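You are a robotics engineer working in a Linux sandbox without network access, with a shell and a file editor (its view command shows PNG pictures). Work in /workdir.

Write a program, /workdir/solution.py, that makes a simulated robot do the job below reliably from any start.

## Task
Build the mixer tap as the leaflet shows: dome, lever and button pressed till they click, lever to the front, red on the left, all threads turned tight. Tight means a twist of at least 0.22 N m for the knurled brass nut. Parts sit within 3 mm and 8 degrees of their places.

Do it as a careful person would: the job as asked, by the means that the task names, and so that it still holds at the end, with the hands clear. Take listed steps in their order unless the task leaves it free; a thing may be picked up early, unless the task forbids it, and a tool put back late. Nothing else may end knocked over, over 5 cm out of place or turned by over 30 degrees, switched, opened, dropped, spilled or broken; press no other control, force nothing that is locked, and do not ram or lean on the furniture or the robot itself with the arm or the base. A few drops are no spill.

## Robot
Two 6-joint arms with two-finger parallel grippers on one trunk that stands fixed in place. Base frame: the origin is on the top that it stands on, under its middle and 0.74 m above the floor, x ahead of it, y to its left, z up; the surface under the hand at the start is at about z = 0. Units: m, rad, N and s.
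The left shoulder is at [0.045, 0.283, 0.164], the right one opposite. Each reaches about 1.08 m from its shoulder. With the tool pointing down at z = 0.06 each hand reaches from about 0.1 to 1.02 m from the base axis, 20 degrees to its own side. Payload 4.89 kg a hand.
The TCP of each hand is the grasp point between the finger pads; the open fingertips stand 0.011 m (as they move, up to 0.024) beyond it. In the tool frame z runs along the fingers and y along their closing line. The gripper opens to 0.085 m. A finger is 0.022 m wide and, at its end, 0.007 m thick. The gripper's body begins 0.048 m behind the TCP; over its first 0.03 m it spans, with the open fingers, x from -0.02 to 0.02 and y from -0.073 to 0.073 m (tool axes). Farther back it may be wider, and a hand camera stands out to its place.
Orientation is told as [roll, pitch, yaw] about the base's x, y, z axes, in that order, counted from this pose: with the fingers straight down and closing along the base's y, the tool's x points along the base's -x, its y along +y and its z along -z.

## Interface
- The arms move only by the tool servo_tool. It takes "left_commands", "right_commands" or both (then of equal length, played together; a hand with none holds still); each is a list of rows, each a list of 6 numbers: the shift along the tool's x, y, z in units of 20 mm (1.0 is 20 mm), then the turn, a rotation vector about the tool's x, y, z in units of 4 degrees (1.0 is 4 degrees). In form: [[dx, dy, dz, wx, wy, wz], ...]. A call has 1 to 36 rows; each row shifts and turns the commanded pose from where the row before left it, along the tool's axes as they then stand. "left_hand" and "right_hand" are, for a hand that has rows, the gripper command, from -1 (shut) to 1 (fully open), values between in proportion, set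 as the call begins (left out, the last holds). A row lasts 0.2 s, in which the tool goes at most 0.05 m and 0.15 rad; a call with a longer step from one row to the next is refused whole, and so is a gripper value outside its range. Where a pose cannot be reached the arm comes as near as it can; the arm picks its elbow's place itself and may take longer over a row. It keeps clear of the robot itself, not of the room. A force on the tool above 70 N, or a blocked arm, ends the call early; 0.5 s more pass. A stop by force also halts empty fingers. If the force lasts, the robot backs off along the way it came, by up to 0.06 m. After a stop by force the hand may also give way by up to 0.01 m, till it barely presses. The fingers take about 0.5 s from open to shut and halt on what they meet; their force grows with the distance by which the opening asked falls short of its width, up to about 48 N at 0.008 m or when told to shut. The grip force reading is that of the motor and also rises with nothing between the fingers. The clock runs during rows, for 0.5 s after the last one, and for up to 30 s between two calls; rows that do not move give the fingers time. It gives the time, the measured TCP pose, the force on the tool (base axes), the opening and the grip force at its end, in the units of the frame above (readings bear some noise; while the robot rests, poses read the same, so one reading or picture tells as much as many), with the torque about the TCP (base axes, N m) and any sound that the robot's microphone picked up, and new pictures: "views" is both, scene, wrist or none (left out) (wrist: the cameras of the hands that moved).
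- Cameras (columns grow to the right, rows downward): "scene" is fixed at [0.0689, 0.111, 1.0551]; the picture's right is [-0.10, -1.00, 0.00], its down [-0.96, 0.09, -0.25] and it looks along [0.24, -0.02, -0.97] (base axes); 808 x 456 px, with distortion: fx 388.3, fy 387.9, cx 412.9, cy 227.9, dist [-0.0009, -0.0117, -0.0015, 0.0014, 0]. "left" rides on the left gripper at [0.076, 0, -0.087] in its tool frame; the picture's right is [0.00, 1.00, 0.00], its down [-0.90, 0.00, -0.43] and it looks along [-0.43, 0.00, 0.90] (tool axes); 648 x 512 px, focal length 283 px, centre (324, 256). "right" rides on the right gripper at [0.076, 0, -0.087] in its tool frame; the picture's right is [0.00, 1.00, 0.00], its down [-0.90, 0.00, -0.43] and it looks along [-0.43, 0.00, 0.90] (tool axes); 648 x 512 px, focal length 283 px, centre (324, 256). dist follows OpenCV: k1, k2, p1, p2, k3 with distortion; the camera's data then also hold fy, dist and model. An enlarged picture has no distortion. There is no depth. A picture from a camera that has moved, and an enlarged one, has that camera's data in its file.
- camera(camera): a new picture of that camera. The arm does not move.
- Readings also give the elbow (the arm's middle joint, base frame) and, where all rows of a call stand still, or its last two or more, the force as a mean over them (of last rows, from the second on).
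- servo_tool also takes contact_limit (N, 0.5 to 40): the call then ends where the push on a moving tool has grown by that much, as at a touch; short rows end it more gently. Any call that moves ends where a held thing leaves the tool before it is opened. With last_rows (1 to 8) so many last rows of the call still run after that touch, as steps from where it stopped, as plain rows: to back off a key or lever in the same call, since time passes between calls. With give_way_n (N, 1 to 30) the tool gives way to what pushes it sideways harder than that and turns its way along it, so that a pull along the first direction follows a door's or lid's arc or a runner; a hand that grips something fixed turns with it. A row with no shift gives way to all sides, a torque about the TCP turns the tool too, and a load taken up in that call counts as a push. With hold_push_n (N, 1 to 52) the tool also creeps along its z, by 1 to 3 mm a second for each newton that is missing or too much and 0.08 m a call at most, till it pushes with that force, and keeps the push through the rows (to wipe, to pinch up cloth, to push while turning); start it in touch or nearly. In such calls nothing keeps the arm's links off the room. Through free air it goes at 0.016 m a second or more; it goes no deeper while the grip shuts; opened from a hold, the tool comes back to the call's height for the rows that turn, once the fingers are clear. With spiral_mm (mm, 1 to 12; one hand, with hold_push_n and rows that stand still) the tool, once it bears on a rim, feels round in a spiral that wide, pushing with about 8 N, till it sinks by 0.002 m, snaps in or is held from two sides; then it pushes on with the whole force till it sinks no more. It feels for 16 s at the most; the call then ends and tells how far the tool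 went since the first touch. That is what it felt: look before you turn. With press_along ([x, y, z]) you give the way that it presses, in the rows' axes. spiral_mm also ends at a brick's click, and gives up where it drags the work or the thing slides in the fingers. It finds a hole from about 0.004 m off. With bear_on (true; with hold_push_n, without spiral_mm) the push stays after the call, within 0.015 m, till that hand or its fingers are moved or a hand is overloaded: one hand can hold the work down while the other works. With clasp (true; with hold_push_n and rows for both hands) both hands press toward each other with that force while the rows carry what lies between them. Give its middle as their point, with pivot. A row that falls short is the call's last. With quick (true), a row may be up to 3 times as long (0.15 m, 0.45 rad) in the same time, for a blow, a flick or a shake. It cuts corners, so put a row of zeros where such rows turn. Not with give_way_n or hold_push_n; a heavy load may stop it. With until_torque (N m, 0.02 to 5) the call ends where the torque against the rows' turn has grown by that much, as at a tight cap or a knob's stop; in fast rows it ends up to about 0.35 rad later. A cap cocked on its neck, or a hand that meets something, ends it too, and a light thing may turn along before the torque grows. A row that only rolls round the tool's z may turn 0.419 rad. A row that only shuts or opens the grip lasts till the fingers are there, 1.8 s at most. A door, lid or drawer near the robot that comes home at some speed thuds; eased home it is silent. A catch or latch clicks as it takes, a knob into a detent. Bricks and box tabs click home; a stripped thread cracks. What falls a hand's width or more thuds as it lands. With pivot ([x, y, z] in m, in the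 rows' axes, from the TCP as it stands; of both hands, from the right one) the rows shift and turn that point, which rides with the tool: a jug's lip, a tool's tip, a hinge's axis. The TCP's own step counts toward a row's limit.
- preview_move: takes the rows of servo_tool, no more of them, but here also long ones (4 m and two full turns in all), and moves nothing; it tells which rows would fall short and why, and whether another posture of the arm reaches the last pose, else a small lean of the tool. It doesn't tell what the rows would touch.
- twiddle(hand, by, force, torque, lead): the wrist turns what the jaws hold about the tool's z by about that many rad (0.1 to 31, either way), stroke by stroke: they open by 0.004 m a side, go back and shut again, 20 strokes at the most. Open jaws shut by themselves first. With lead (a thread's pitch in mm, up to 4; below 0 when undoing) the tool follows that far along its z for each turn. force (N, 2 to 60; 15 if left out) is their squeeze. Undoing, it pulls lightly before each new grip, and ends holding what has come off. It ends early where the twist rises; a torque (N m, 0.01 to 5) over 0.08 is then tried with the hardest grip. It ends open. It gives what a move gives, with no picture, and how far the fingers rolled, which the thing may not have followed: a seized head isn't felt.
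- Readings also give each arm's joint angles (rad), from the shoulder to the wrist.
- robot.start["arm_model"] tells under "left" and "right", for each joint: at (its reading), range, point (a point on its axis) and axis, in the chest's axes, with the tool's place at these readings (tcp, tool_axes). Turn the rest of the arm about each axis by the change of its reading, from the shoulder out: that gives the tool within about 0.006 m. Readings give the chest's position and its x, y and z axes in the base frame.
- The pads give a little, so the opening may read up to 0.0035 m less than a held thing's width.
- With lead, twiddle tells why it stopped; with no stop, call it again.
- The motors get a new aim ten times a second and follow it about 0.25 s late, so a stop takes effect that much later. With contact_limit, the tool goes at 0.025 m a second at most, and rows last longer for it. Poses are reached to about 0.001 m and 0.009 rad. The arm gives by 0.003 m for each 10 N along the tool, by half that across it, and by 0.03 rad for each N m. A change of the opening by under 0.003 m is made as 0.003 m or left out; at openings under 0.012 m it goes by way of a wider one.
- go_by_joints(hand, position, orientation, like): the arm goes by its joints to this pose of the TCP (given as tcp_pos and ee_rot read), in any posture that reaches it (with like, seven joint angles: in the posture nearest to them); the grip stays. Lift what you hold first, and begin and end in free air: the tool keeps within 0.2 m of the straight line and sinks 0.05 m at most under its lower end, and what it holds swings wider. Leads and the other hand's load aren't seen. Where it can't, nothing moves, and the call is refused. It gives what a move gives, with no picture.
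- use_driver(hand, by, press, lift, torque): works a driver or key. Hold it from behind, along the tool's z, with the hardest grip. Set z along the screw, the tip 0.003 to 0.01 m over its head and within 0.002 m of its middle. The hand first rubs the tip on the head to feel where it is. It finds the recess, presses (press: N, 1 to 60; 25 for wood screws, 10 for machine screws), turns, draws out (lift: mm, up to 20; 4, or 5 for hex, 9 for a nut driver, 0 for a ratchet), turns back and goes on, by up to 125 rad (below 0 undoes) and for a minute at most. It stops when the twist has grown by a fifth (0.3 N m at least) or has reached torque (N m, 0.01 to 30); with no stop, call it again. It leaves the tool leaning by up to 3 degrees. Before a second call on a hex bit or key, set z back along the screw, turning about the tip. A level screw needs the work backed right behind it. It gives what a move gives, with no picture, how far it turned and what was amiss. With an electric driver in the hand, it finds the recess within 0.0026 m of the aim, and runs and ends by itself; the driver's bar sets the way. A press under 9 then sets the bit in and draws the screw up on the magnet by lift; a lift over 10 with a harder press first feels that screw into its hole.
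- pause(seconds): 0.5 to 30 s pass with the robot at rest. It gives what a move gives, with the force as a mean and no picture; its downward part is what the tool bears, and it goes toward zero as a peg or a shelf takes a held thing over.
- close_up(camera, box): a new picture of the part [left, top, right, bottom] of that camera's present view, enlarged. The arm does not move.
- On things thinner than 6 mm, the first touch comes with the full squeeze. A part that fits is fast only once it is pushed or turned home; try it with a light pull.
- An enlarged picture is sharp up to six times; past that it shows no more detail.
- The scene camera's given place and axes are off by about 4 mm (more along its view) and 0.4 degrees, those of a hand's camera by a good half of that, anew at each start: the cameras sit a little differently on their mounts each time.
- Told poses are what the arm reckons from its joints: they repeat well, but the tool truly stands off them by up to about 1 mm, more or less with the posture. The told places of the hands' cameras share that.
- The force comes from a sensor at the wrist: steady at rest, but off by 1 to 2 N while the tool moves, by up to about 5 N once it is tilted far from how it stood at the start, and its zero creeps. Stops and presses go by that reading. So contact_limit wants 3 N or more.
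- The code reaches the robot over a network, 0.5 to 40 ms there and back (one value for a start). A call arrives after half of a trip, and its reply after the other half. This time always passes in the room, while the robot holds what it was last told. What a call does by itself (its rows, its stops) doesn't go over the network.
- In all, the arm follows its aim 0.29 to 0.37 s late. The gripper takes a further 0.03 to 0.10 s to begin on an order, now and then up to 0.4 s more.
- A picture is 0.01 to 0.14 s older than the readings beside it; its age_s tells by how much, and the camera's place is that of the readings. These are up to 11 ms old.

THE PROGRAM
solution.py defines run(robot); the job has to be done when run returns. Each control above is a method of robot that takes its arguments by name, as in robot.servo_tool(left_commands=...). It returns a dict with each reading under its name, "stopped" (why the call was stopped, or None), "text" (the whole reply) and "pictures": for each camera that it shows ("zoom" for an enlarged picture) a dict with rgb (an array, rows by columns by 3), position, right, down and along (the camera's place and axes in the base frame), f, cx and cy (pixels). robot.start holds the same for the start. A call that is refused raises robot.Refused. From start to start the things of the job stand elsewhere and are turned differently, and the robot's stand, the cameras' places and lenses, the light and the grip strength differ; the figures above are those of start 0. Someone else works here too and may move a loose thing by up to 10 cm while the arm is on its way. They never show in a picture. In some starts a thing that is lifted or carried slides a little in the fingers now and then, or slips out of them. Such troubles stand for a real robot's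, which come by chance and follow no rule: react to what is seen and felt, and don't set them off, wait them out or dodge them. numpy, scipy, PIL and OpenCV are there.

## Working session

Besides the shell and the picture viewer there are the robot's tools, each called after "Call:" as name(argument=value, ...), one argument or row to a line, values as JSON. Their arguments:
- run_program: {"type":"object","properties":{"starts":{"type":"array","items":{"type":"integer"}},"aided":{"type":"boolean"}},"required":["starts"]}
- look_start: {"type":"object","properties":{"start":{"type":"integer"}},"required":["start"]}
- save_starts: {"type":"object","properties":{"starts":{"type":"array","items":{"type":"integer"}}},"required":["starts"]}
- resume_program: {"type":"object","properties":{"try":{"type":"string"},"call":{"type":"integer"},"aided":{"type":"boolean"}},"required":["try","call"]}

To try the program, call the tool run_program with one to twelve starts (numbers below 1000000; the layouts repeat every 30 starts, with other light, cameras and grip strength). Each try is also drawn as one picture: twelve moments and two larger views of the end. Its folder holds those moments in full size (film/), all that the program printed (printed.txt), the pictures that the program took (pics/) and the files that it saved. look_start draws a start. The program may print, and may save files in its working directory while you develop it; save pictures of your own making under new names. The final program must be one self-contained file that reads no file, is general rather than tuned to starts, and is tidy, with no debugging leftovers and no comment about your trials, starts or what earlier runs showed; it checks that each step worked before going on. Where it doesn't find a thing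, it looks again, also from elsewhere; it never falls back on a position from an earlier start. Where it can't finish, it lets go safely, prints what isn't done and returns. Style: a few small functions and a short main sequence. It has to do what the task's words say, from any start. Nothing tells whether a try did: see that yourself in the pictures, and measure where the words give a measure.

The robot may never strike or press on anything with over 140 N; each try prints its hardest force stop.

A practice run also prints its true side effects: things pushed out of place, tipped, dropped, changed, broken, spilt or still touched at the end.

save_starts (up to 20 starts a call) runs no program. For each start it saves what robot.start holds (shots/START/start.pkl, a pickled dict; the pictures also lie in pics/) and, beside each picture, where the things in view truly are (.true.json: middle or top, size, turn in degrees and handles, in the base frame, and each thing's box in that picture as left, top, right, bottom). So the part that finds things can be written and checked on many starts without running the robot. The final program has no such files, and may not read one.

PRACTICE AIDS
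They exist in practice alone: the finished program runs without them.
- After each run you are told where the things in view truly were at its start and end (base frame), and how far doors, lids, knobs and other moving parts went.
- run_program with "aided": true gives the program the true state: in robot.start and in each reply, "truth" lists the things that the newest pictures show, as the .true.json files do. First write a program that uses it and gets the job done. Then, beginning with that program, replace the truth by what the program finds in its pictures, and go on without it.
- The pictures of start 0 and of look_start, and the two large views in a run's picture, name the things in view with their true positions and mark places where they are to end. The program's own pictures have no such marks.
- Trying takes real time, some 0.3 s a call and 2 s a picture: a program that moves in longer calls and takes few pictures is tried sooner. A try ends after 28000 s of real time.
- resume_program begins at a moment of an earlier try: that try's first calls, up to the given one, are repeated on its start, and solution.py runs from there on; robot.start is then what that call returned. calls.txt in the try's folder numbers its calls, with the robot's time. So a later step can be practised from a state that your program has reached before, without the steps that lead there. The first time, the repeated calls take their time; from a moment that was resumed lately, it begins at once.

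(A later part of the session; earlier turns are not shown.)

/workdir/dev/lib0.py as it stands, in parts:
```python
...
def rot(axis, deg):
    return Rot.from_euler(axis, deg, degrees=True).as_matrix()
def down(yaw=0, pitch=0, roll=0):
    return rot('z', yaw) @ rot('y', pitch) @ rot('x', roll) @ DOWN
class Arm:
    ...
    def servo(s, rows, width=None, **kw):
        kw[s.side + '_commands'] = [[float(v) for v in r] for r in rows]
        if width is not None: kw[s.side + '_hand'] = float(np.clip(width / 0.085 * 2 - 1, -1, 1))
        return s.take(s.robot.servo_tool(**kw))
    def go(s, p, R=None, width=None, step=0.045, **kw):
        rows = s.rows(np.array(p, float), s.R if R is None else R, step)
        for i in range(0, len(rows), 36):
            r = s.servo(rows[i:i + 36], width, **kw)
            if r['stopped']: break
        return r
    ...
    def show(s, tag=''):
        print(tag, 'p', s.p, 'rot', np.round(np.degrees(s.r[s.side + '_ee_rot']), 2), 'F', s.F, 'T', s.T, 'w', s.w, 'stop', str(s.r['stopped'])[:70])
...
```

View /workdir/pics/m1.png

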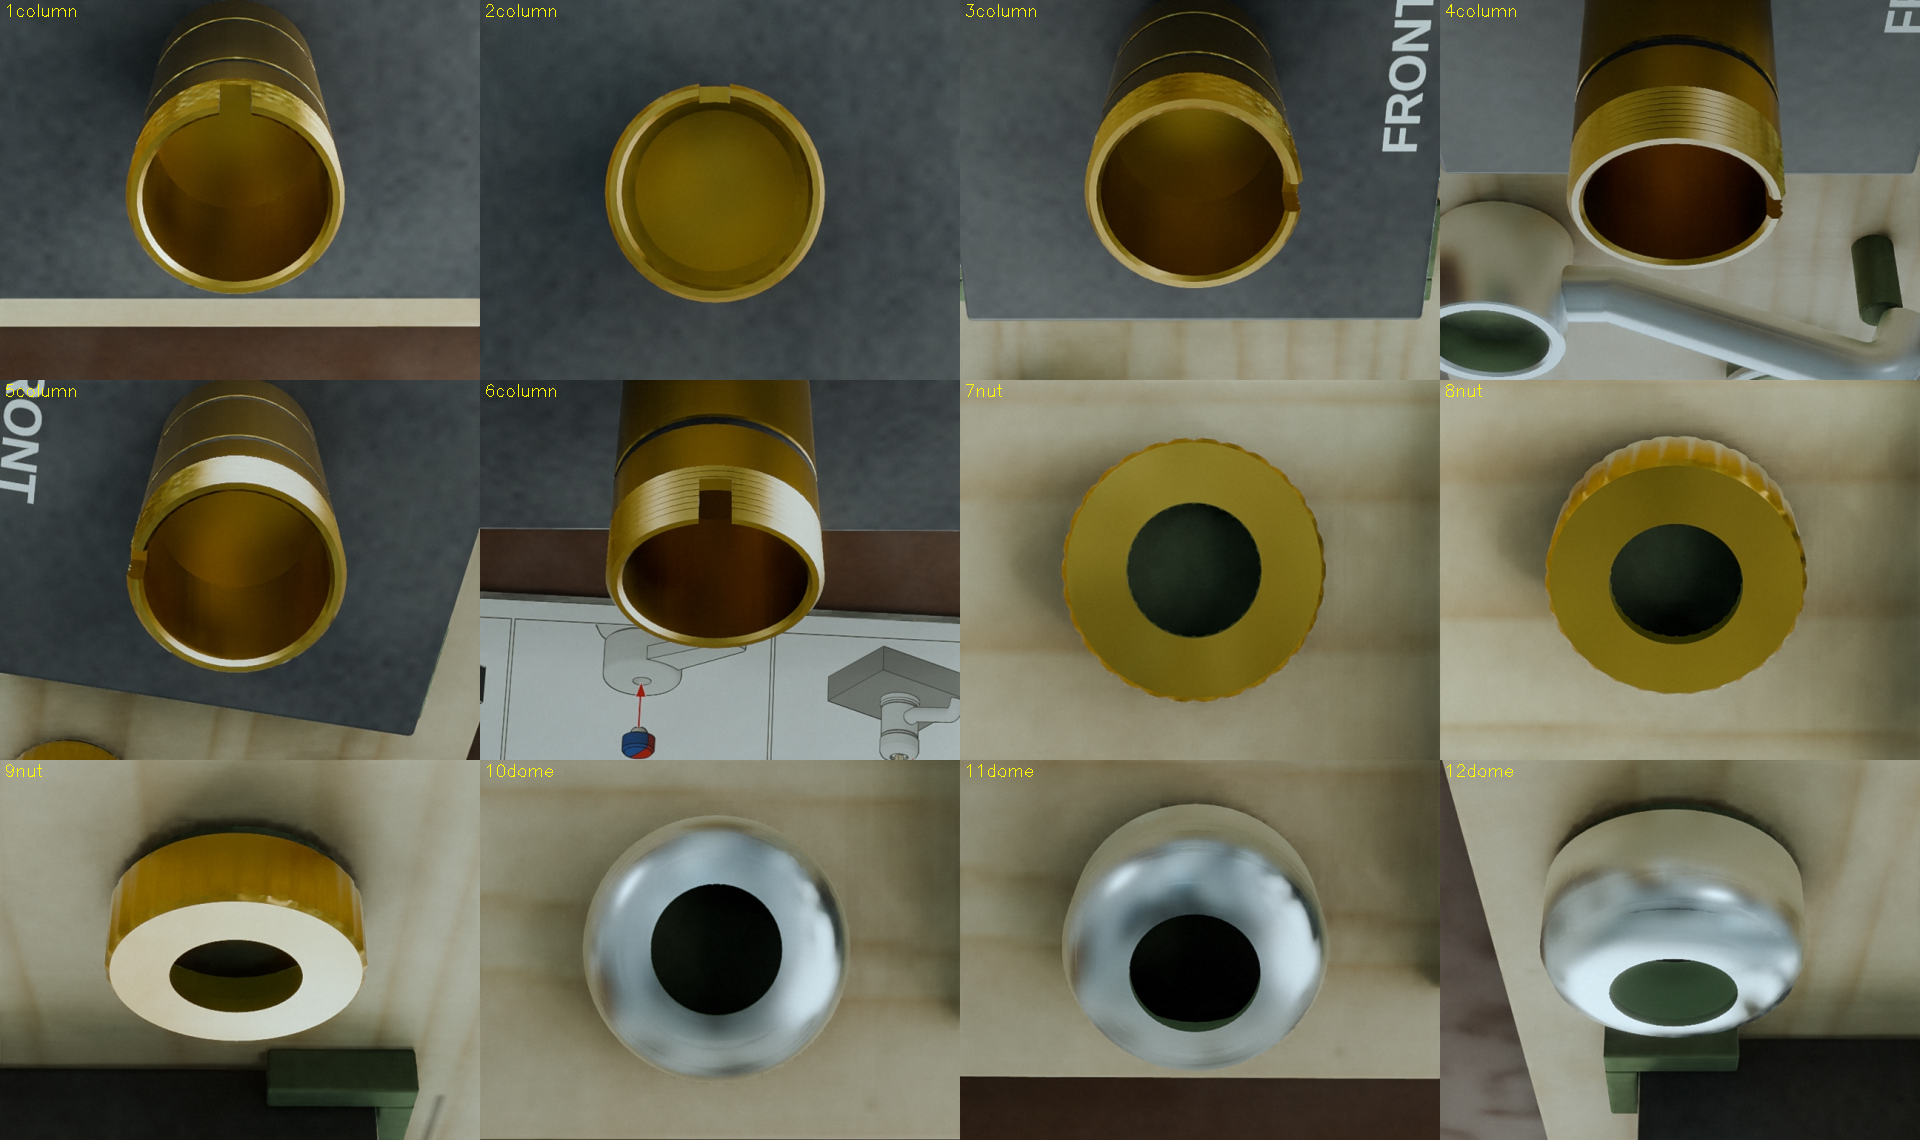

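View /workdir/pics/m2.png

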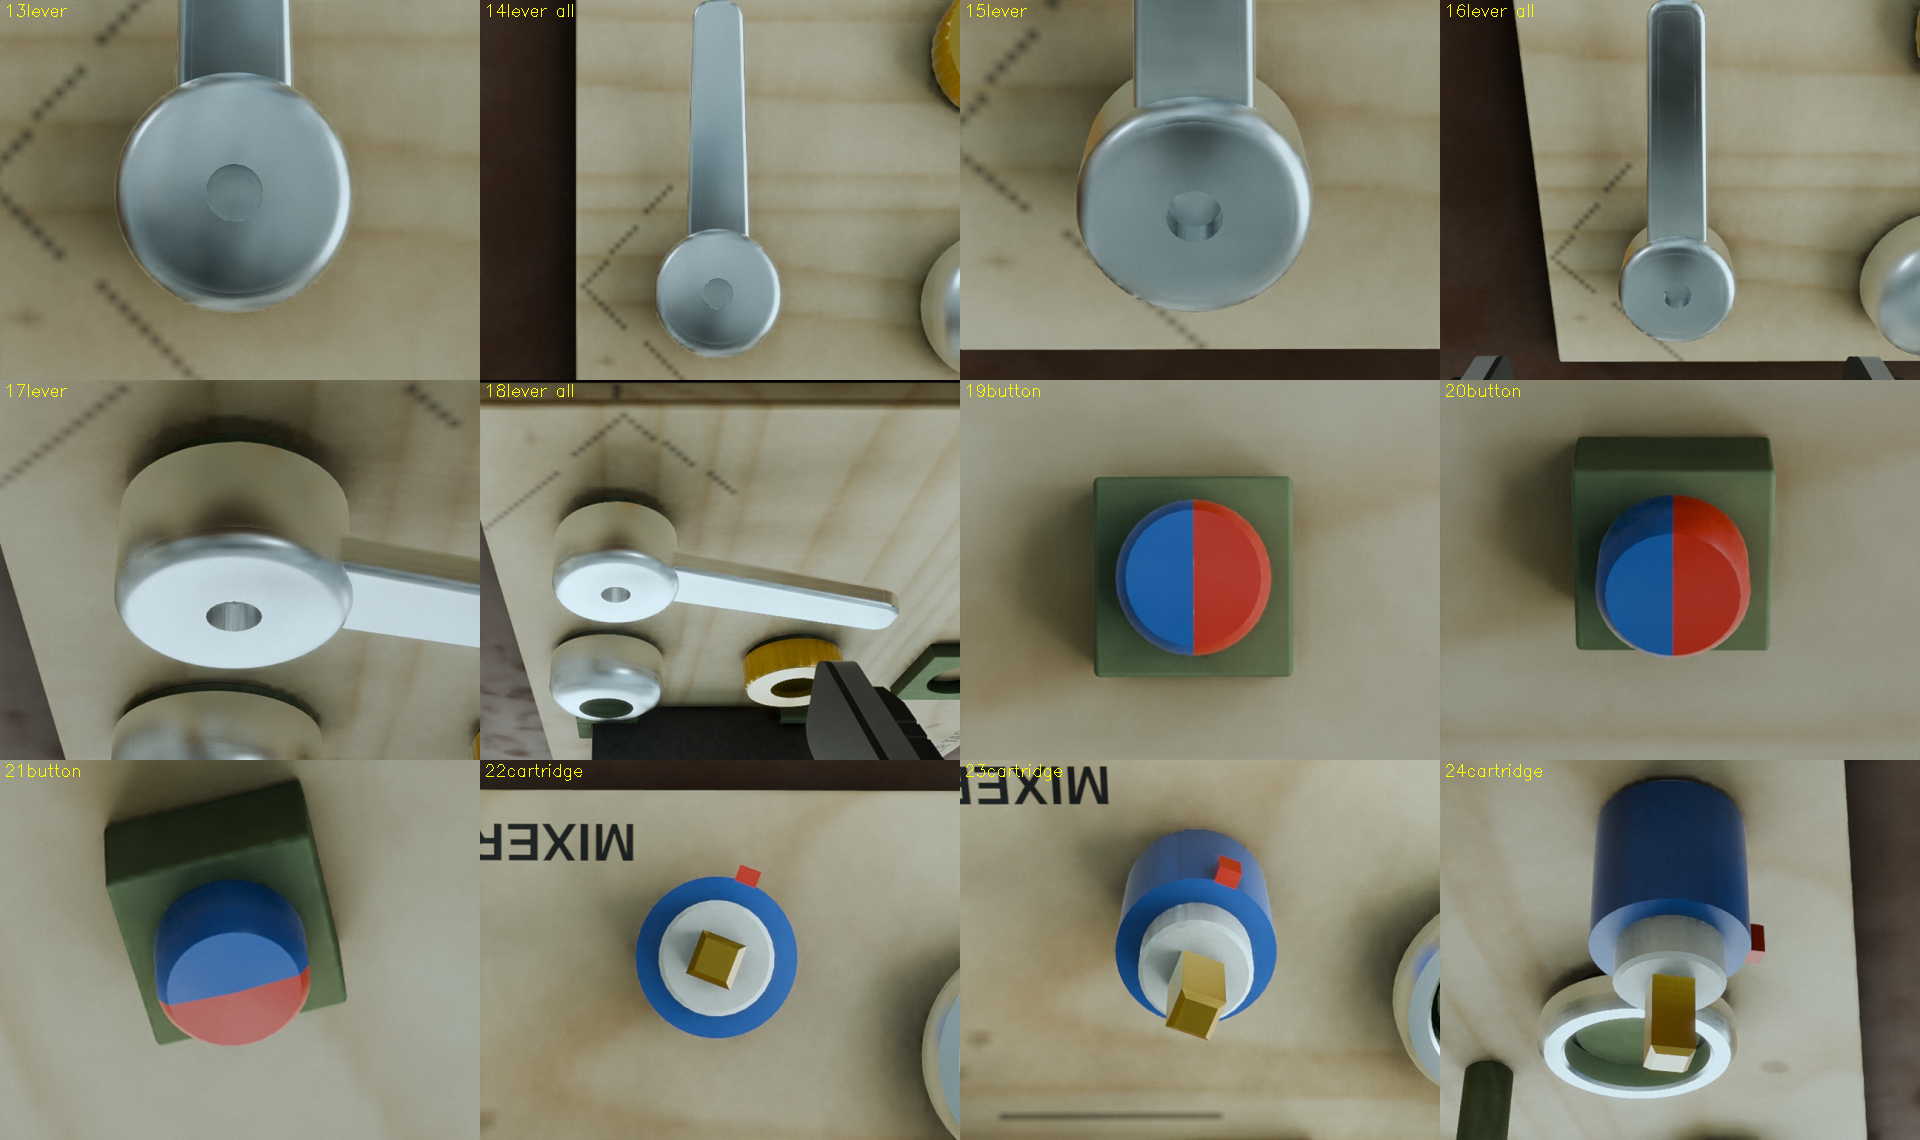

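View /workdir/pics/m3.png

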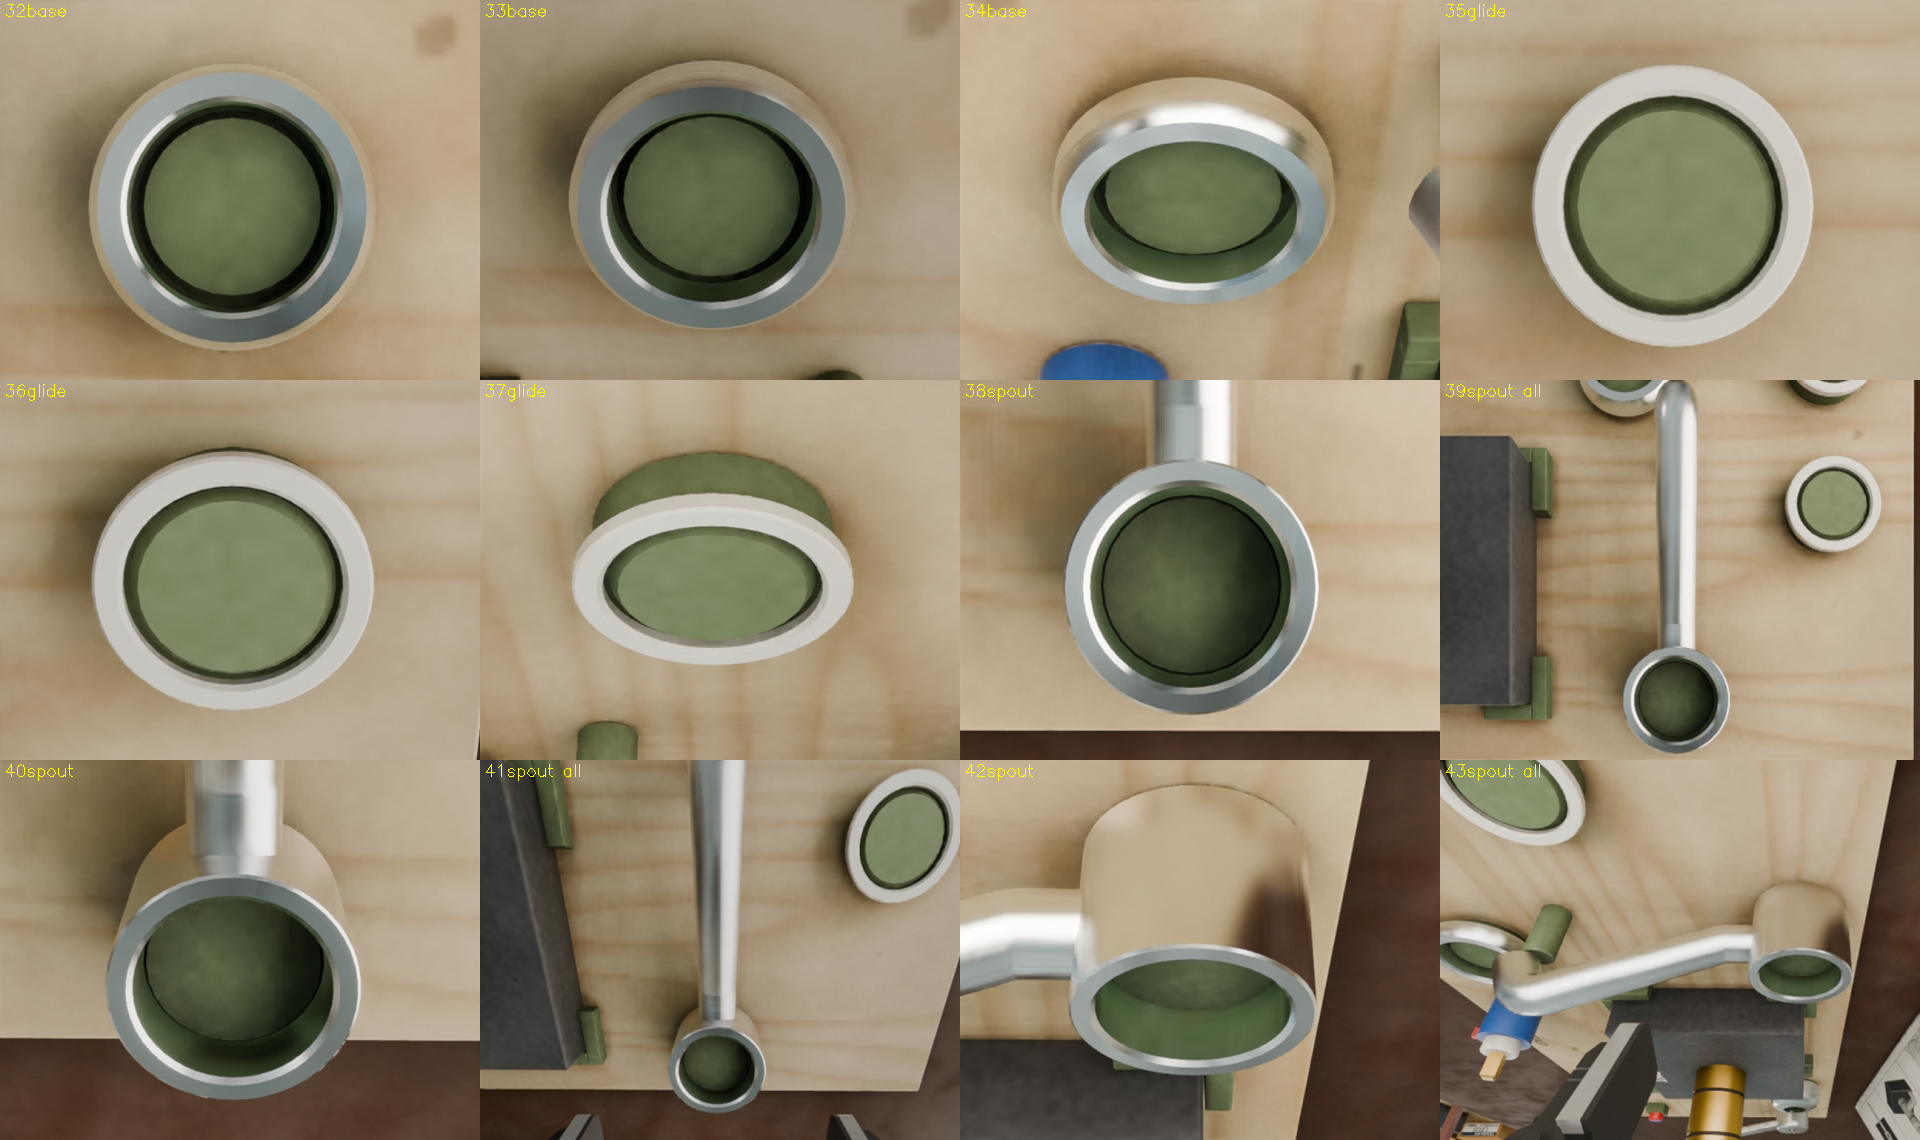

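View /workdir/pics/m4.png

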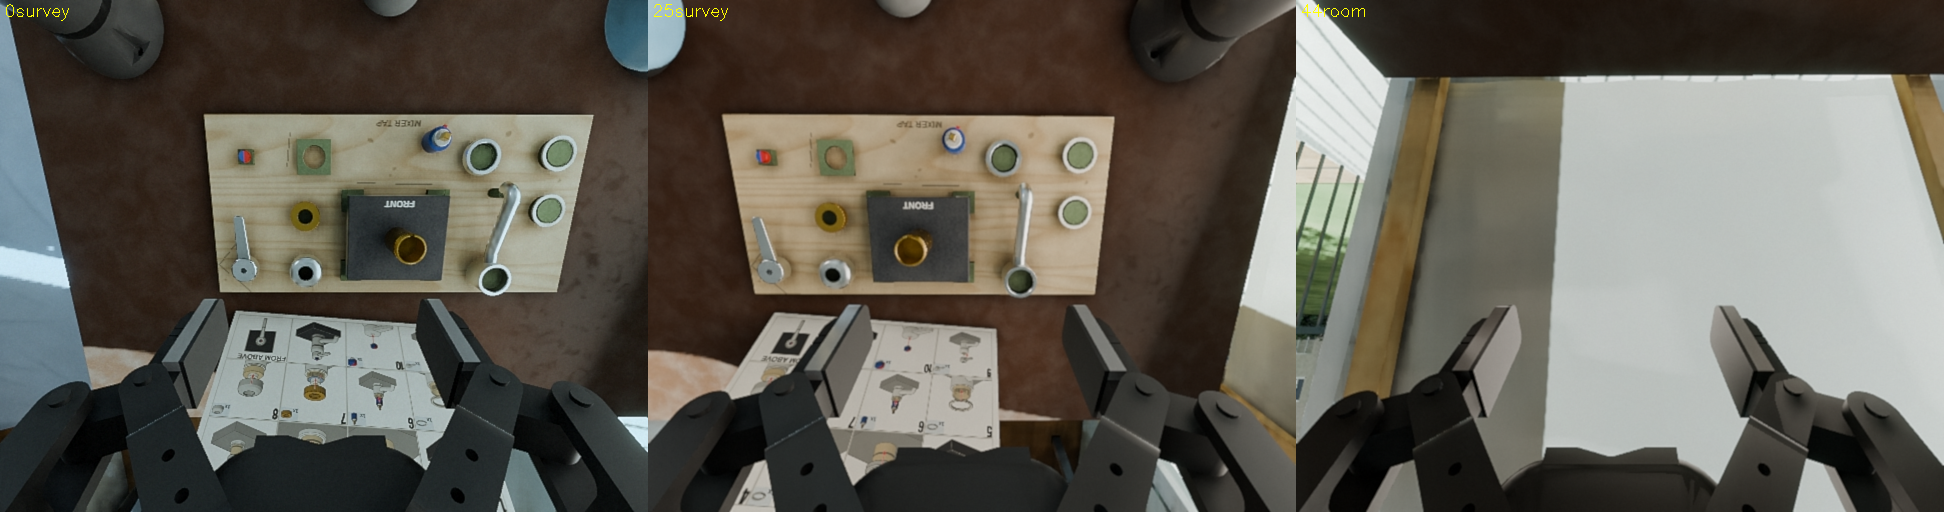

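```bash
cd /workdir; cat > dev/meas.py <<'E'
import pickle,cv2,numpy as np,sys
from scipy.spatial.transform import Rotation as Rot
from scipy.optimize import least_squares
from scipy.ndimage import map_coordinates
d=pickle.load(open('runs/018_start2/geo.pkl','rb'))
B=np.array([0.34,0.02,0])
def cam(e,h):
    p=e['pic']; R=np.array([p['right'],p['down'],p['along']]).T
    return R@Rot.from_rotvec(h[3:]).as_matrix(), np.array(p['position'])+R@h[:3]
def proj(e,h,X):
    R,c=cam(e,h); Y=(X-c)@R; p=e['pic']
    return np.stack([p['cx']+p['f']*Y[...,0]/Y[...,2],p['cy']+p['f']*Y[...,1]/Y[...,2]],-1)
def grads(e,s=1.0):
    if 'g' not in e:
        im=cv2.GaussianBlur(np.log(e['pic']['rgb'].astype(np.float32)+20),(0,0),s)
        e['g']=(cv2.Sobel(im,cv2.CV_32F,1,0)/8,cv2.Sobel(im,cv2.CV_32F,0,1)/8)
    return e['g']
def resp(e,uv,n):
    gx,gy=grads(e); sh=uv.shape[:-1]
    u=uv[...,0].reshape(-1,sh[-1]).astype(np.float32); v=uv[...,1].reshape(-1,sh[-1]).astype(np.float32)
    a=cv2.remap(gx,u,v,cv2.INTER_LINEAR).reshape(sh+(3,)); b=cv2.remap(gy,u,v,cv2.INTER_LINEAR).reshape(sh+(3,))
    return np.linalg.norm(a*n[...,0:1]+b*n[...,1:2],axis=-1)
A=np.linspace(0,2*np.pi,120,endpoint=False)
def circ(c,r,z,a=A):
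    r=np.asarray(r)[...,None]; z=np.asarray(z)[...,None]
    return np.stack(np.broadcast_arrays(c[0]+r*np.cos(a),c[1]+r*np.sin(a),z+0*a),-1)
def normal(e,h,c,r,z):
    uv=proj(e,h,circ(c,r,z)); t=proj(e,h,circ(c,r,z,A+1e-4))-uv; t/=np.linalg.norm(t,axis=-1,keepdims=True)
    return uv,np.stack([-t[...,1],t[...,0]],-1)
def cscore(e,h,c,r,z,g0=0.02):
    uv,n=normal(e,h,c,r,z); g=resp(e,uv,n); return (g/(g+g0)).mean(-1)
if __name__=='__main__':
    # per view: best centre for concentric circles, then radial profile
    for i in [2,27,7,10,13,19,22,32,35,38]:
        e=d[i]; c,z,rs={'column':([.045,0],.129,(.015,.023)),'nut':([.01,-.15],.034,(.01,.027)),'dome':([.105,-.15],.045,(.01,.031)),'lever':([.1,-.255],.045,(.003,.024)),'button':([-.085,-.245],.036,(.006,.011)),'cartridge':([-.11,.056],.05,(.008,.019)),'base':([-.085,.135],.031,(.016,.031)),'glide':([0,.255],.031,(.016,.029)),'spout':([.112,.165],.059,(.016,.029))}[e['tag']]
        c=B[:2]+c; r=np.arange(*rs,0.0001); h=np.zeros(6)
        for step,n in [(0.0005,10),(0.0001,5)]:
            best=max(((np.mean(np.sort(cscore(e,h,c+[x,y],r[::2],z))[-6:]),x,y) for x in np.arange(-n,n+1)*step for y in np.arange(-n,n+1)*step))
            c=c+best[1:]
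        s=cscore(e,h,c,r,z); pk=[(round(r[k]*1e3,1),round(float(s[k]),2)) for k in range(1,len(r)-1) if s[k]>s[k-1] and s[k]>=s[k+1] and s[k]>0.25]
        print(i,e['tag'],e['side'],((c-B[:2])*1e3).round(1),[(float(a),b) for a,b in pk])
E
time python dev/meas.py
```

```text
2 column right [45.5 -1.5] [(15.8, 0.42), (16.2, 0.43), (17.3, 0.78), (18.2, 0.91), (19.5, 0.86), (20.4, 0.91), (21.7, 0.27), (22.1, 0.27)]
27 column left [47.7 -2.3] [(15.2, 0.43), (15.6, 0.46), (16.5, 0.38), (17.4, 0.77), (18.3, 0.89), (19.6, 0.86), (20.4, 0.91)]
7 nut right [  10.8 -151.5] [(10.4, 0.42), (12.3, 0.95), (23.4, 0.86), (24.0, 0.93), (25.7, 0.27), (26.3, 0.26)]
10 dome right [ 105.6 -151.5] [(10.1, 0.41), (10.3, 0.41), (10.5, 0.42), (11.0, 0.39), (11.5, 0.42), (11.8, 0.41), (12.9, 0.98), (15.5, 0.36), (16.2, 0.35), (17.5, 0.28), (18.2, 0.28), (19.9, 0.38), (20.5, 0.3), (21.1, 0.27), (23.5, 0.64), (25.4, 0.59), (25.8, 0.52), (26.4, 0.69), (28.1, 0.25)]
13 lever right [ 100.7 -256.4] [(5.0, 0.74), (17.1, 0.34), (17.7, 0.4), (18.8, 0.61), (20.3, 0.76), (20.6, 0.72), (21.1, 0.74), (22.0, 0.27), (22.7, 0.25)]
19 button right [ -84.2 -246.2] [(7.6, 0.83), (8.7, 0.91), (9.3, 0.38), (9.5, 0.39), (10.0, 0.35), (10.6, 0.39)]
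22 cartridge right [-108.4   54.5] [(11.2, 0.61), (12.2, 0.96), (14.1, 0.34), (15.3, 0.28), (17.0, 0.93), (18.1, 0.26), (18.8, 0.27)]
32 base left [-82.1 132.8] [(16.4, 0.43), (17.4, 0.96), (18.8, 0.79), (19.9, 0.94), (20.7, 0.94), (21.9, 0.82), (26.5, 0.78), (28.1, 0.77), (29.2, 0.26), (30.0, 0.27)]
35 glide left [  3.  252.9] [(17.8, 0.86), (18.6, 0.78), (19.3, 0.8), (20.5, 0.96), (21.9, 0.58), (25.9, 0.57), (26.5, 0.89)]
38 spout left [114.6 162.8] [(16.1, 0.37), (16.5, 0.37), (17.2, 0.38), (18.0, 0.94), (18.6, 0.96), (20.7, 0.89), (22.1, 0.62), (26.1, 0.82)]
real	0m6.812s
user	0m6.211s
sys	0m0.347s
```

```bash
cd /workdir; cat > dev/meas2.py <<'E'
import sys; sys.path.insert(0,'dev')
from meas import *
def assoc(e,h,c,r,z,k):
    uv,n=normal(e,h,c,r,z); s=np.arange(-k,k+.01,0.25)
    g=resp(e,uv[:,None]+s[None,:,None]*n[:,None],np.broadcast_to(n[:,None],(len(n),len(s),2)))
    pk=np.zeros_like(g); pk[:,1:-1]=(g[:,1:-1]>g[:,:-2])&(g[:,1:-1]>=g[:,2:])
    w=pk*g/(g+0.03)*np.exp(-(s/k)**2*2); j=w.argmax(1)
    return uv+s[j,None]*n,n,w.max(1)
H={}
for side,idx in (('right',range(1,7)),('left',range(26,32))):
    h=np.zeros(6); c=B[:2]+[.045,0]; Z=.129
    # per-view coarse centres
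    cs={}
    for i in idx:
        cc=c.copy()
        for step,n in [(0.0005,12),(0.0001,5)]:
            best=max(((cscore(d[i],h,cc+[x,y],np.array([.0204,.0195,.0182]),np.array([Z,Z,Z-.0013])).sum(),x,y) for x in np.arange(-n,n+1)*step for y in np.arange(-n,n+1)*step))
            cc=cc+best[1:]
        cs[i]=cc
    obs=[(i,k,assoc(d[i],h,cs[i],r,z,4)) for i in idx for k,(r,z) in enumerate([(.0204,Z),(.0195,Z),(.0182,Z-.0013)])]
    x=np.r_[h,c,.0204,.0195,.0182,Z-.0013,np.zeros(12)]
    def geo(x,k): return [(x[8],Z),(x[9],Z),(x[10],x[11])][k]
    def res(x):
        out=[]
        for i,k,(q,n,w) in obs:
            j=i-idx[0]
            out.append(w*((proj(d[i],x[:6],circ(x[6:8]+x[12+2*j:14+2*j],*geo(x,k)))-q)*n).sum(1)/0.5)
        return np.concatenate(out+[x[:3]/.003,x[3:6]/.005,x[12:]/0.0002])
    for it in range(4):
        x=least_squares(res,x,loss='soft_l1',x_scale=0.001).x
        obs=[(i,k,assoc(d[i],x[:6],x[6:8]+x[12+2*(i-idx[0]):14+2*(i-idx[0])],*geo(x,k),3)) for i in idx for k in range(3)]
    print(side,'h',(x[:6]*1e3).round(2),'c',((x[6:8]-B[:2])*1e3).round(2),'geo',(x[8:12]*1e3).round(2),'\n res',(x[12:]*1e3).round(2))
    H[side]=x[:6]
pickle.dump(H,open('dev/H.pkl','wb'))
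E
time python dev/meas2.py; grep -i "tap body\|knurled\|dome" runs/018_start2/printed.txt | head; cat shots/2/pics/000_scene.true.json | head -60
```

```text
right h [ 1.38 -0.3  -5.93  0.5  -0.6   3.66] c [45.35 -0.28] geo [ 21.03  20.08  18.86 127.8 ] 
 res [-1.32  0.27 -0.22  0.03  0.04 -1.2   0.21 -0.54 -0.04  1.4   1.26 -0.  ]
left h [  2.49  -5.97  -8.02 -23.91  -3.94   4.39] c [45.55 -0.65] geo [ 21.36  20.41  19.17 127.67] 
 res [ 0.2   0.21  1.29 -0.14 -0.92 -0.75 -1.91 -3.42 -0.2   0.47  2.5   0.42]
{"time_s": 0.0, "things": [{"name": "tap base ring", "centre": [0.255, 0.155, 0.026], "size": [0.058, 0.058, 0.01], "yaw": -90.0, "tilt": 0, "foot_top_z": [0.021, 0.031], "box": [324, 262, 350, 287]}, {"name": "glide ring", "centre": [0.25, 0.275, 0.029], "size": [0.054, 0.054, 0.004], "yaw": -90.0, "tilt": 0, "foot_top_z": [0.027, 0.031], "box": [271, 268, 296, 293]}, {"name": "tap spout", "centre": [0.386, 0.185, 0.049], "size": [0.054, 0.186, 0.069], "yaw": -90.0, "tilt": 0, "foot_top_z": [0.015, 0.084], "box": [306, 179, 332, 257]}, {"name": "glide ring", "centre": [0.34, 0.275, 0.029], "size": [0.054, 0.054, 0.004], "yaw": -90.0, "tilt": 0, "foot_top_z": [0.027, 0.031], "box": [271, 231, 295, 254]}, {"name": "tap cartridge", "centre": [0.23, 0.076, 0.046], "size": [0.035, 0.038, 0.062], "yaw": -111.0, "tilt": 0, "foot_top_z": [0.015, 0.077], "box": [363, 272, 380, 289]}, {"name": "knurled brass nut", "centre": [0.35, -0.13, 0.026], "size": [0.05, 0.05, 0.015], "yaw": -90.0, "tilt": 0, "foot_top_z": [0.019, 0.034], "box": [444, 213, 466, 235]}, {"name": "tap dome", "centre": [0.445, -0.13, 0.032], "size": [0.057, 0.057, 0.026], "yaw": -90.0, "tilt": 0, "foot_top_z": [0.019, 0.045], "box": [439, 174, 463, 198]}, {"name": "tap lever", "centre": [0.404, -0.235, 0.038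], "size": [0.044, 0.116, 0.035], "yaw": -90.0, "tilt": 0, "foot_top_z": [0.021, 0.056], "box": [485, 173, 505, 219]}, {"name": "hot and cold button", "centre": [0.255, -0.225, 0.029], "size": [0.018, 0.018, 0.014], "yaw": -90.0, "tilt": 0, "foot_top_z": [0.022, 0.036], "box": [497, 254, 506, 262]}, {"name": "tap leaflet", "centre": [0.645, -0.065, 0.133], "size": [0.42, 0.193, 0.265], "yaw": -95.0, "tilt": 0, "foot_top_z": [0.0, 0.265], "box": [316, 31, 515, 155]}, {"name": "tap body", "centre": [0.385, 0.02, 0.072], "size": [0.16, 0.14, 0.114], "yaw": -90.0, "tilt": 0, "foot_top_z": [0.015, 0.129], "box": [355, 181, 427, 246]}, {"name": "tap kit board", "centre": [0.34, 0.02, 0.023], "size": [0.62, 0.3, 0.046], "yaw": -90.0, "tilt": 0, "foot_top_z": [0.0, 0.046], "box": [261, 165, 532, 310]}]}
real	0m3.650s
user	0m4.795s
sys	0m0.255s
```

```bash
cd /workdir; cat > dev/meas3.py <<'E'
import sys; sys.path.insert(0,'dev')
from meas import *
ims=[]
for side,idx in (('right',range(1,7)),('left',range(26,32))):
    h=np.zeros(6); c=B[:2]+[.045,0]; Z=.129
    for i in idx:
        cc=np.r_[c,Z]
        r=np.array([.0204,.0195,.0182]); zz=np.array([0,0,-.0013])
        for step,n,m in [(0.0005,12,0),(0.0002,4,0),(0.0002,2,5)]:
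            best=max(((cscore(d[i],h,cc[:2]+[x,y],r,zz+cc[2]+z).sum(),x,y,z) for x in np.arange(-n,n+1)*step for y in np.arange(-n,n+1)*step for z in np.arange(-m,m+1)*0.0003))
            cc=cc+best[1:]
        print(i,((cc-B)*1e3).round(1),round(best[0],2), ((np.array(d[i]['pic']['position'])-d[i]['p'])@d[i]['R']).round(4), d[i]['pic']['cx'],d[i]['pic']['cy'])
        im=cv2.cvtColor(d[i]['pic']['rgb'],cv2.COLOR_RGB2BGR).copy()
        for u,v in proj(d[i],h,circ(cc,r,zz+cc[2])).reshape(-1,2)[::2]: cv2.circle(im,(int(round(u)),int(round(v))),1,(255,0,255),-1)
        ims.append(im[60:470,120:530])
cv2.imwrite('pics/m1.png',np.vstack([np.hstack(ims[i:i+4]) for i in (0,4,8)]))
E
time python dev/meas3.py
```

```text
1 [ 44.9  -1.1 128.1] 2.22 [ 0.0753 -0.     -0.0869] 328.3 264.5
2 [ 45.5  -1.5 129.3] 2.67 [ 0.0753 -0.0001 -0.0872] 326.5 256.0
3 [ 47.   -1.2 129. ] 2.08 [ 0.0757 -0.0006 -0.0872] 324.0 256.0
4 [ 46.8  -0.3 128.7] 2.06 [ 0.0758 -0.0006 -0.0872] 326.5 256.0
5 [ 44.2  -0.3 128.4] 2.12 [ 0.0759  0.0003 -0.0869] 324.0 258.2
6 [ 47.   -1.5 127.5] 2.32 [ 0.0751 -0.0001 -0.0869] 329.0 256.0
26 [ 47.9  -2.  128.4] 2.25 [ 0.0762 -0.     -0.0868] 328.3 256.0
27 [ 47.8  -2.3 130.2] 2.63 [ 0.0761  0.0001 -0.0871] 324.0 256.0
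28 [ 43.   -3.2 129.3] 2.17 [ 0.0756 -0.0002 -0.0873] 328.3 256.0
29 [ 42.2  -5.6 128.7] 2.31 [ 0.0756 -0.0001 -0.0869] 329.0 256.0
30 [ 47.3   1.7 130.5] 2.1 [ 0.0758  0.     -0.0868] 332.5 256.0
31 [ 49.6  -2.8 128.7] 2.4 [ 0.0759 -0.0001 -0.0869] 319.0 256.0
real	0m2.625s
user	0m2.468s
sys	0m0.238s
```

View /workdir/pics/m1.png

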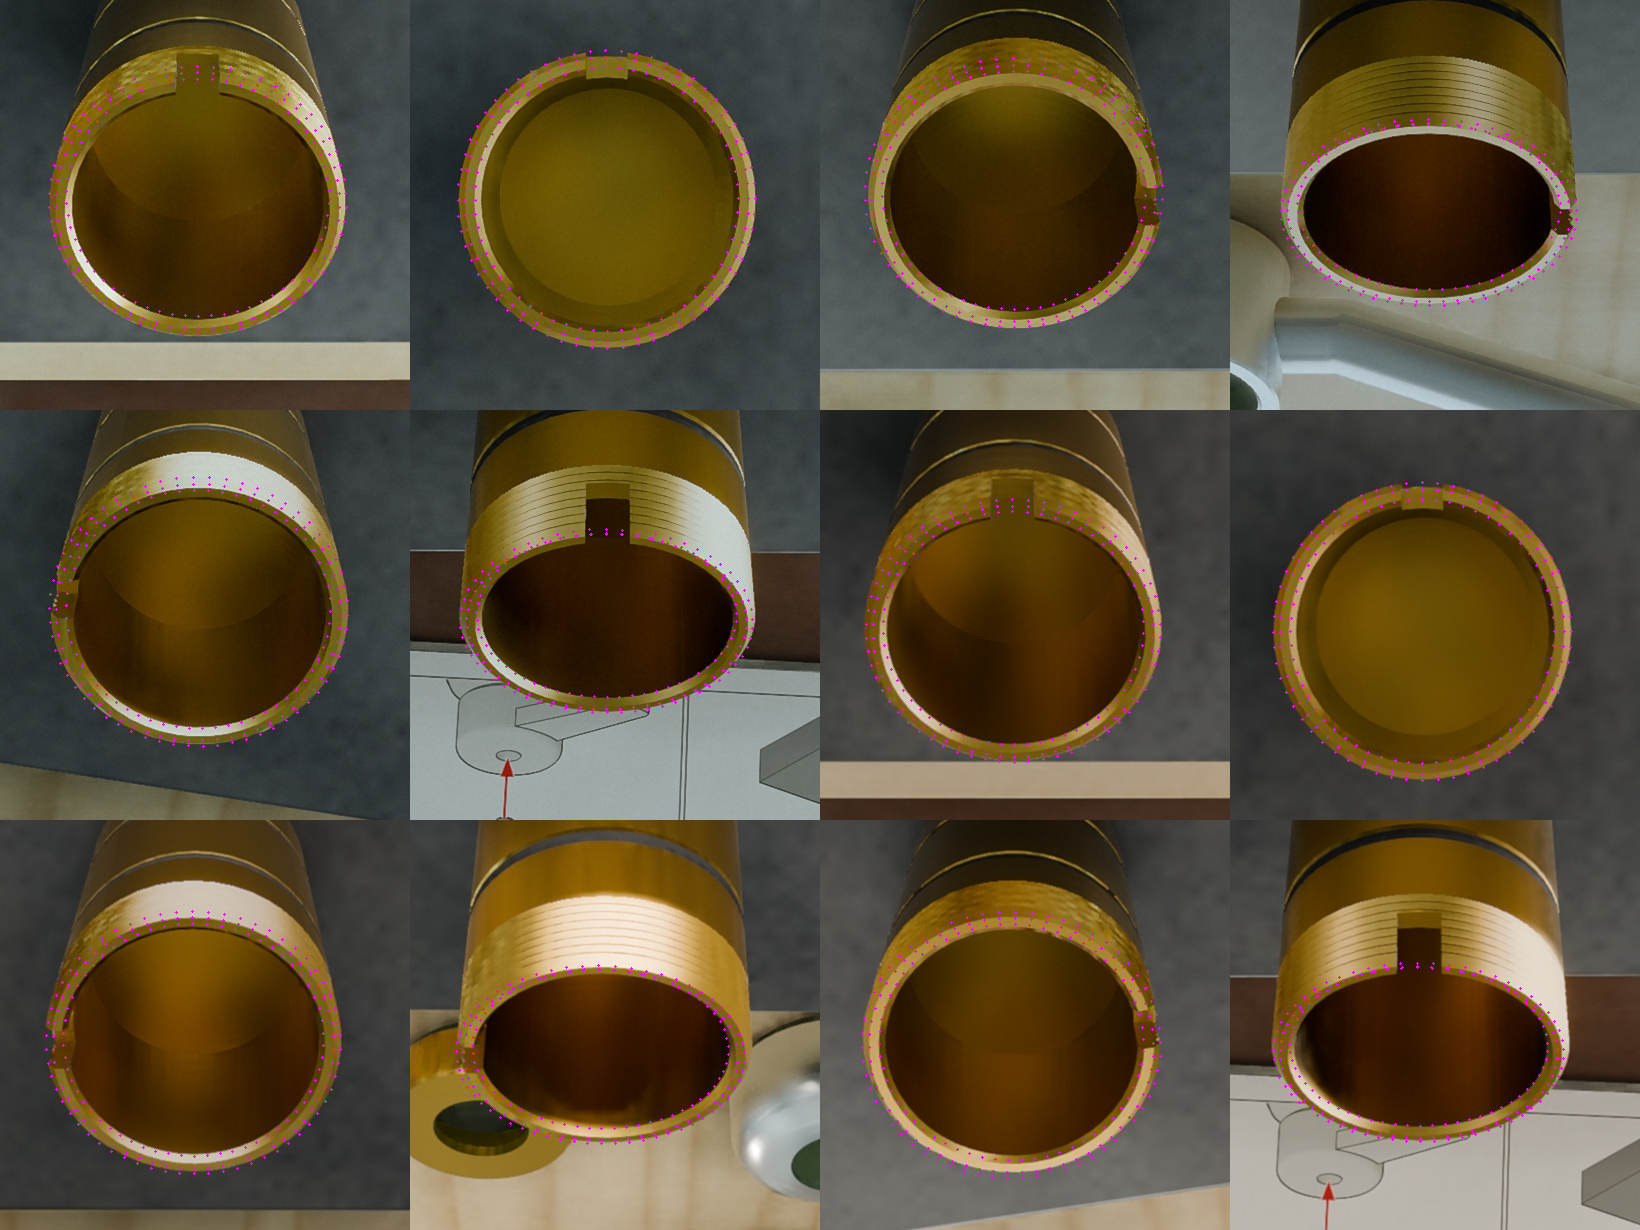

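```bash
cd /workdir; cat > dev/meas4.py <<'E'
import sys; sys.path.insert(0,'dev')
from meas import *
np.set_printoptions(suppress=True,linewidth=200)
print(d[1]['pic']['position'],d[1]['pic']['right'],d[1]['p'])
for side in ('right','left'):
    E=[e for e in d if e['side']==side]
    Rc=[np.array([e['pic'][k] for k in ('right','down','along')]).T for e in E]
    rel=Rot.from_matrix([e['R'].T@r for e,r in zip(E,Rc)]); m=rel.mean(); print(m.as_matrix().round(4)); print('rot dev mrad',((m.inv()*rel).as_rotvec()*1e3).std(0).round(2))
    D=np.array([np.array(e['pic']['position'])-e['p']-e['R']@[0.076,0,-0.087] for e in E])*1e3
    print(D.round(1).T)
    print('tool',np.array([x@e['R'] for x,e in zip(D,E)]).mean(0).round(2))
E
python dev/meas4.py; cat runs/018_start2/pics/009_zoom.json
```

```text
[0.3129 0.0196 0.2782] [-0.0012  1.      0.0047] [0.3884 0.0202 0.1915]
[[-0.0004 -0.903  -0.4296]
 [ 1.     -0.0003 -0.0002]
 [ 0.     -0.4296  0.903 ]]
rot dev mrad [0.61 0.65 0.8 ]
[[ 0.8  0.7  0.7  0.6  0.6  0.3  0.8  1.1  0.8  0.4  0.9  0.9  0.3  0.8  0.8  0.9  0.9  0.8  0.8  0.7  0.9  0.7  0.5  0.9  0.8]
 [-0.  -0.  -0.1  0.3  0.1 -0.1 -0.1 -0.1 -0.5  0.1 -0.2  0.1  0.2  0.   0.  -0.  -0.   0.4  0.4  0.1  0.2  0.3 -0.2  0.   0. ]
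 [-0.  -0.1 -0.2  0.2  0.2 -0.1  0.2 -0.2 -0.1 -0.  -0.4 -0.4  0.1 -0.3 -0.3 -0.1 -0.1  0.1  0.1 -0.4 -0.3 -0.  -0.4 -0.3  0.1]]
tool [-0.63 -0.22  0.04]
[[-0.0004 -0.9029 -0.4299]
 [ 1.     -0.0001 -0.0006]
 [ 0.0005 -0.4299  0.9029]]
rot dev mrad [0.81 0.73 0.77]
[[ 0.1 -0.2 -0.1 -0.2 -0.1  0.   0.1  0.1  0.   0.1  0.3 -0.  -0.2  0.2  0.2  0.   0.   0.   0.  -0. ]
 [-0.2 -0.   0.1 -0.4 -0.4  0.2 -0.1 -0.1  0.  -0.3  0.1 -0.  -0.5 -0.2 -0.2 -0.3 -0.3 -0.2 -0.2 -0.1]
 [-0.  -0.2  0.1  0.3  0.1 -0.2 -0.1  0.1  0.   0.3  0.   0.1 -0.  -0.2 -0.2 -0.1 -0.1  0.2  0.2  0.5]]
tool [-0.17 -0.08 -0.03]
{"position": [0.3129, 0.0196, 0.2782], "right": [-0.0012, 1.0, 0.0047], "down": [0.9025, -0.0009, 0.4307], "along": [0.4307, 0.0048, -0.9025], "f": 1208.7, "cx": 328.3, "cy": 264.5, "age_s": 0.029}
```

```bash
cd /workdir; cp dev/lib0.py solution.py; cat >> solution.py <<'E'
import pickle
def run(robot):
    L, Rr = Arm(robot,'left'), Arm(robot,'right')
    data=[]
    def rec(tag,a,rows,**kw):
        r=a.servo(rows,views='wrist',**kw); p=r['pictures'][a.side]
        data.append((tag,rows,a.p,a.R,np.array(p['position']),np.array([p[k] for k in ('right','down','along')]).T,r[a.side+'_joint angles'],r['time_s']))
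    Rr.go([0.40,-0.05,0.30],down(0)); L.go([0.45,0.42,0.35])
    for i in range(5): rec('zero',Rr,[[0]*6])
    for i in range(8): rec('z1',Rr,[[0,0,0.05*(-1)**i,0,0,0]])
    for i in range(8): rec('z20',Rr,[[0,0,0.5*(-1)**i,0,0,0]]*2)
    for i in range(8): rec('z20+0',Rr,[[0,0,0.5*(-1)**i,0,0,0]]*2+[[0]*6]*3)
    for i in range(8): rec('x.3',Rr,[[0.015*(-1)**(i//4),0,0,0,0,0]])
    for i in range(6): rec('cl',Rr,[[0,0,0.25*(-1)**i,0,0,0]]*4,contact_limit=8)
    pickle.dump(data,open('land.pkl','wb'))
    # two hands face to face
    X=np.array([0.36,0,0.33])
    Rr.go([0.4,-0.3,0.33]); Rr.go(X+[0,-0.02,0],rot('x',90)@down(90)); Rr.show('R')
    L.go(X+[0,0.2,0],rot('x',-90)@down(0),width=0.075); L.show('L')
    for d in (0.08,0.05,0.035,0.02,0.012):
        L.go(X+[0,d,0],contact_limit=8); L.show('L%g'%d)
    robot.camera(camera='left'); robot.camera(camera='scene')
    L.go(X+[0,0.2,0]); L.go(X+[0,0.12,0.2],down(0),width=0.03); Rr.go(X,rot('x',90)@down(0),width=0.035); Rr.show('R')
    L.go(X+[0,0,0.12],down(-90)); L.show('L')
    for d in (0.1,0.08,0.06,0.05):
        L.go(X+[0,0,d],contact_limit=8); L.show('L%g'%d)
    robot.camera(camera='left'); robot.camera(camera='scene')
E
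```

```text
(no output)
```

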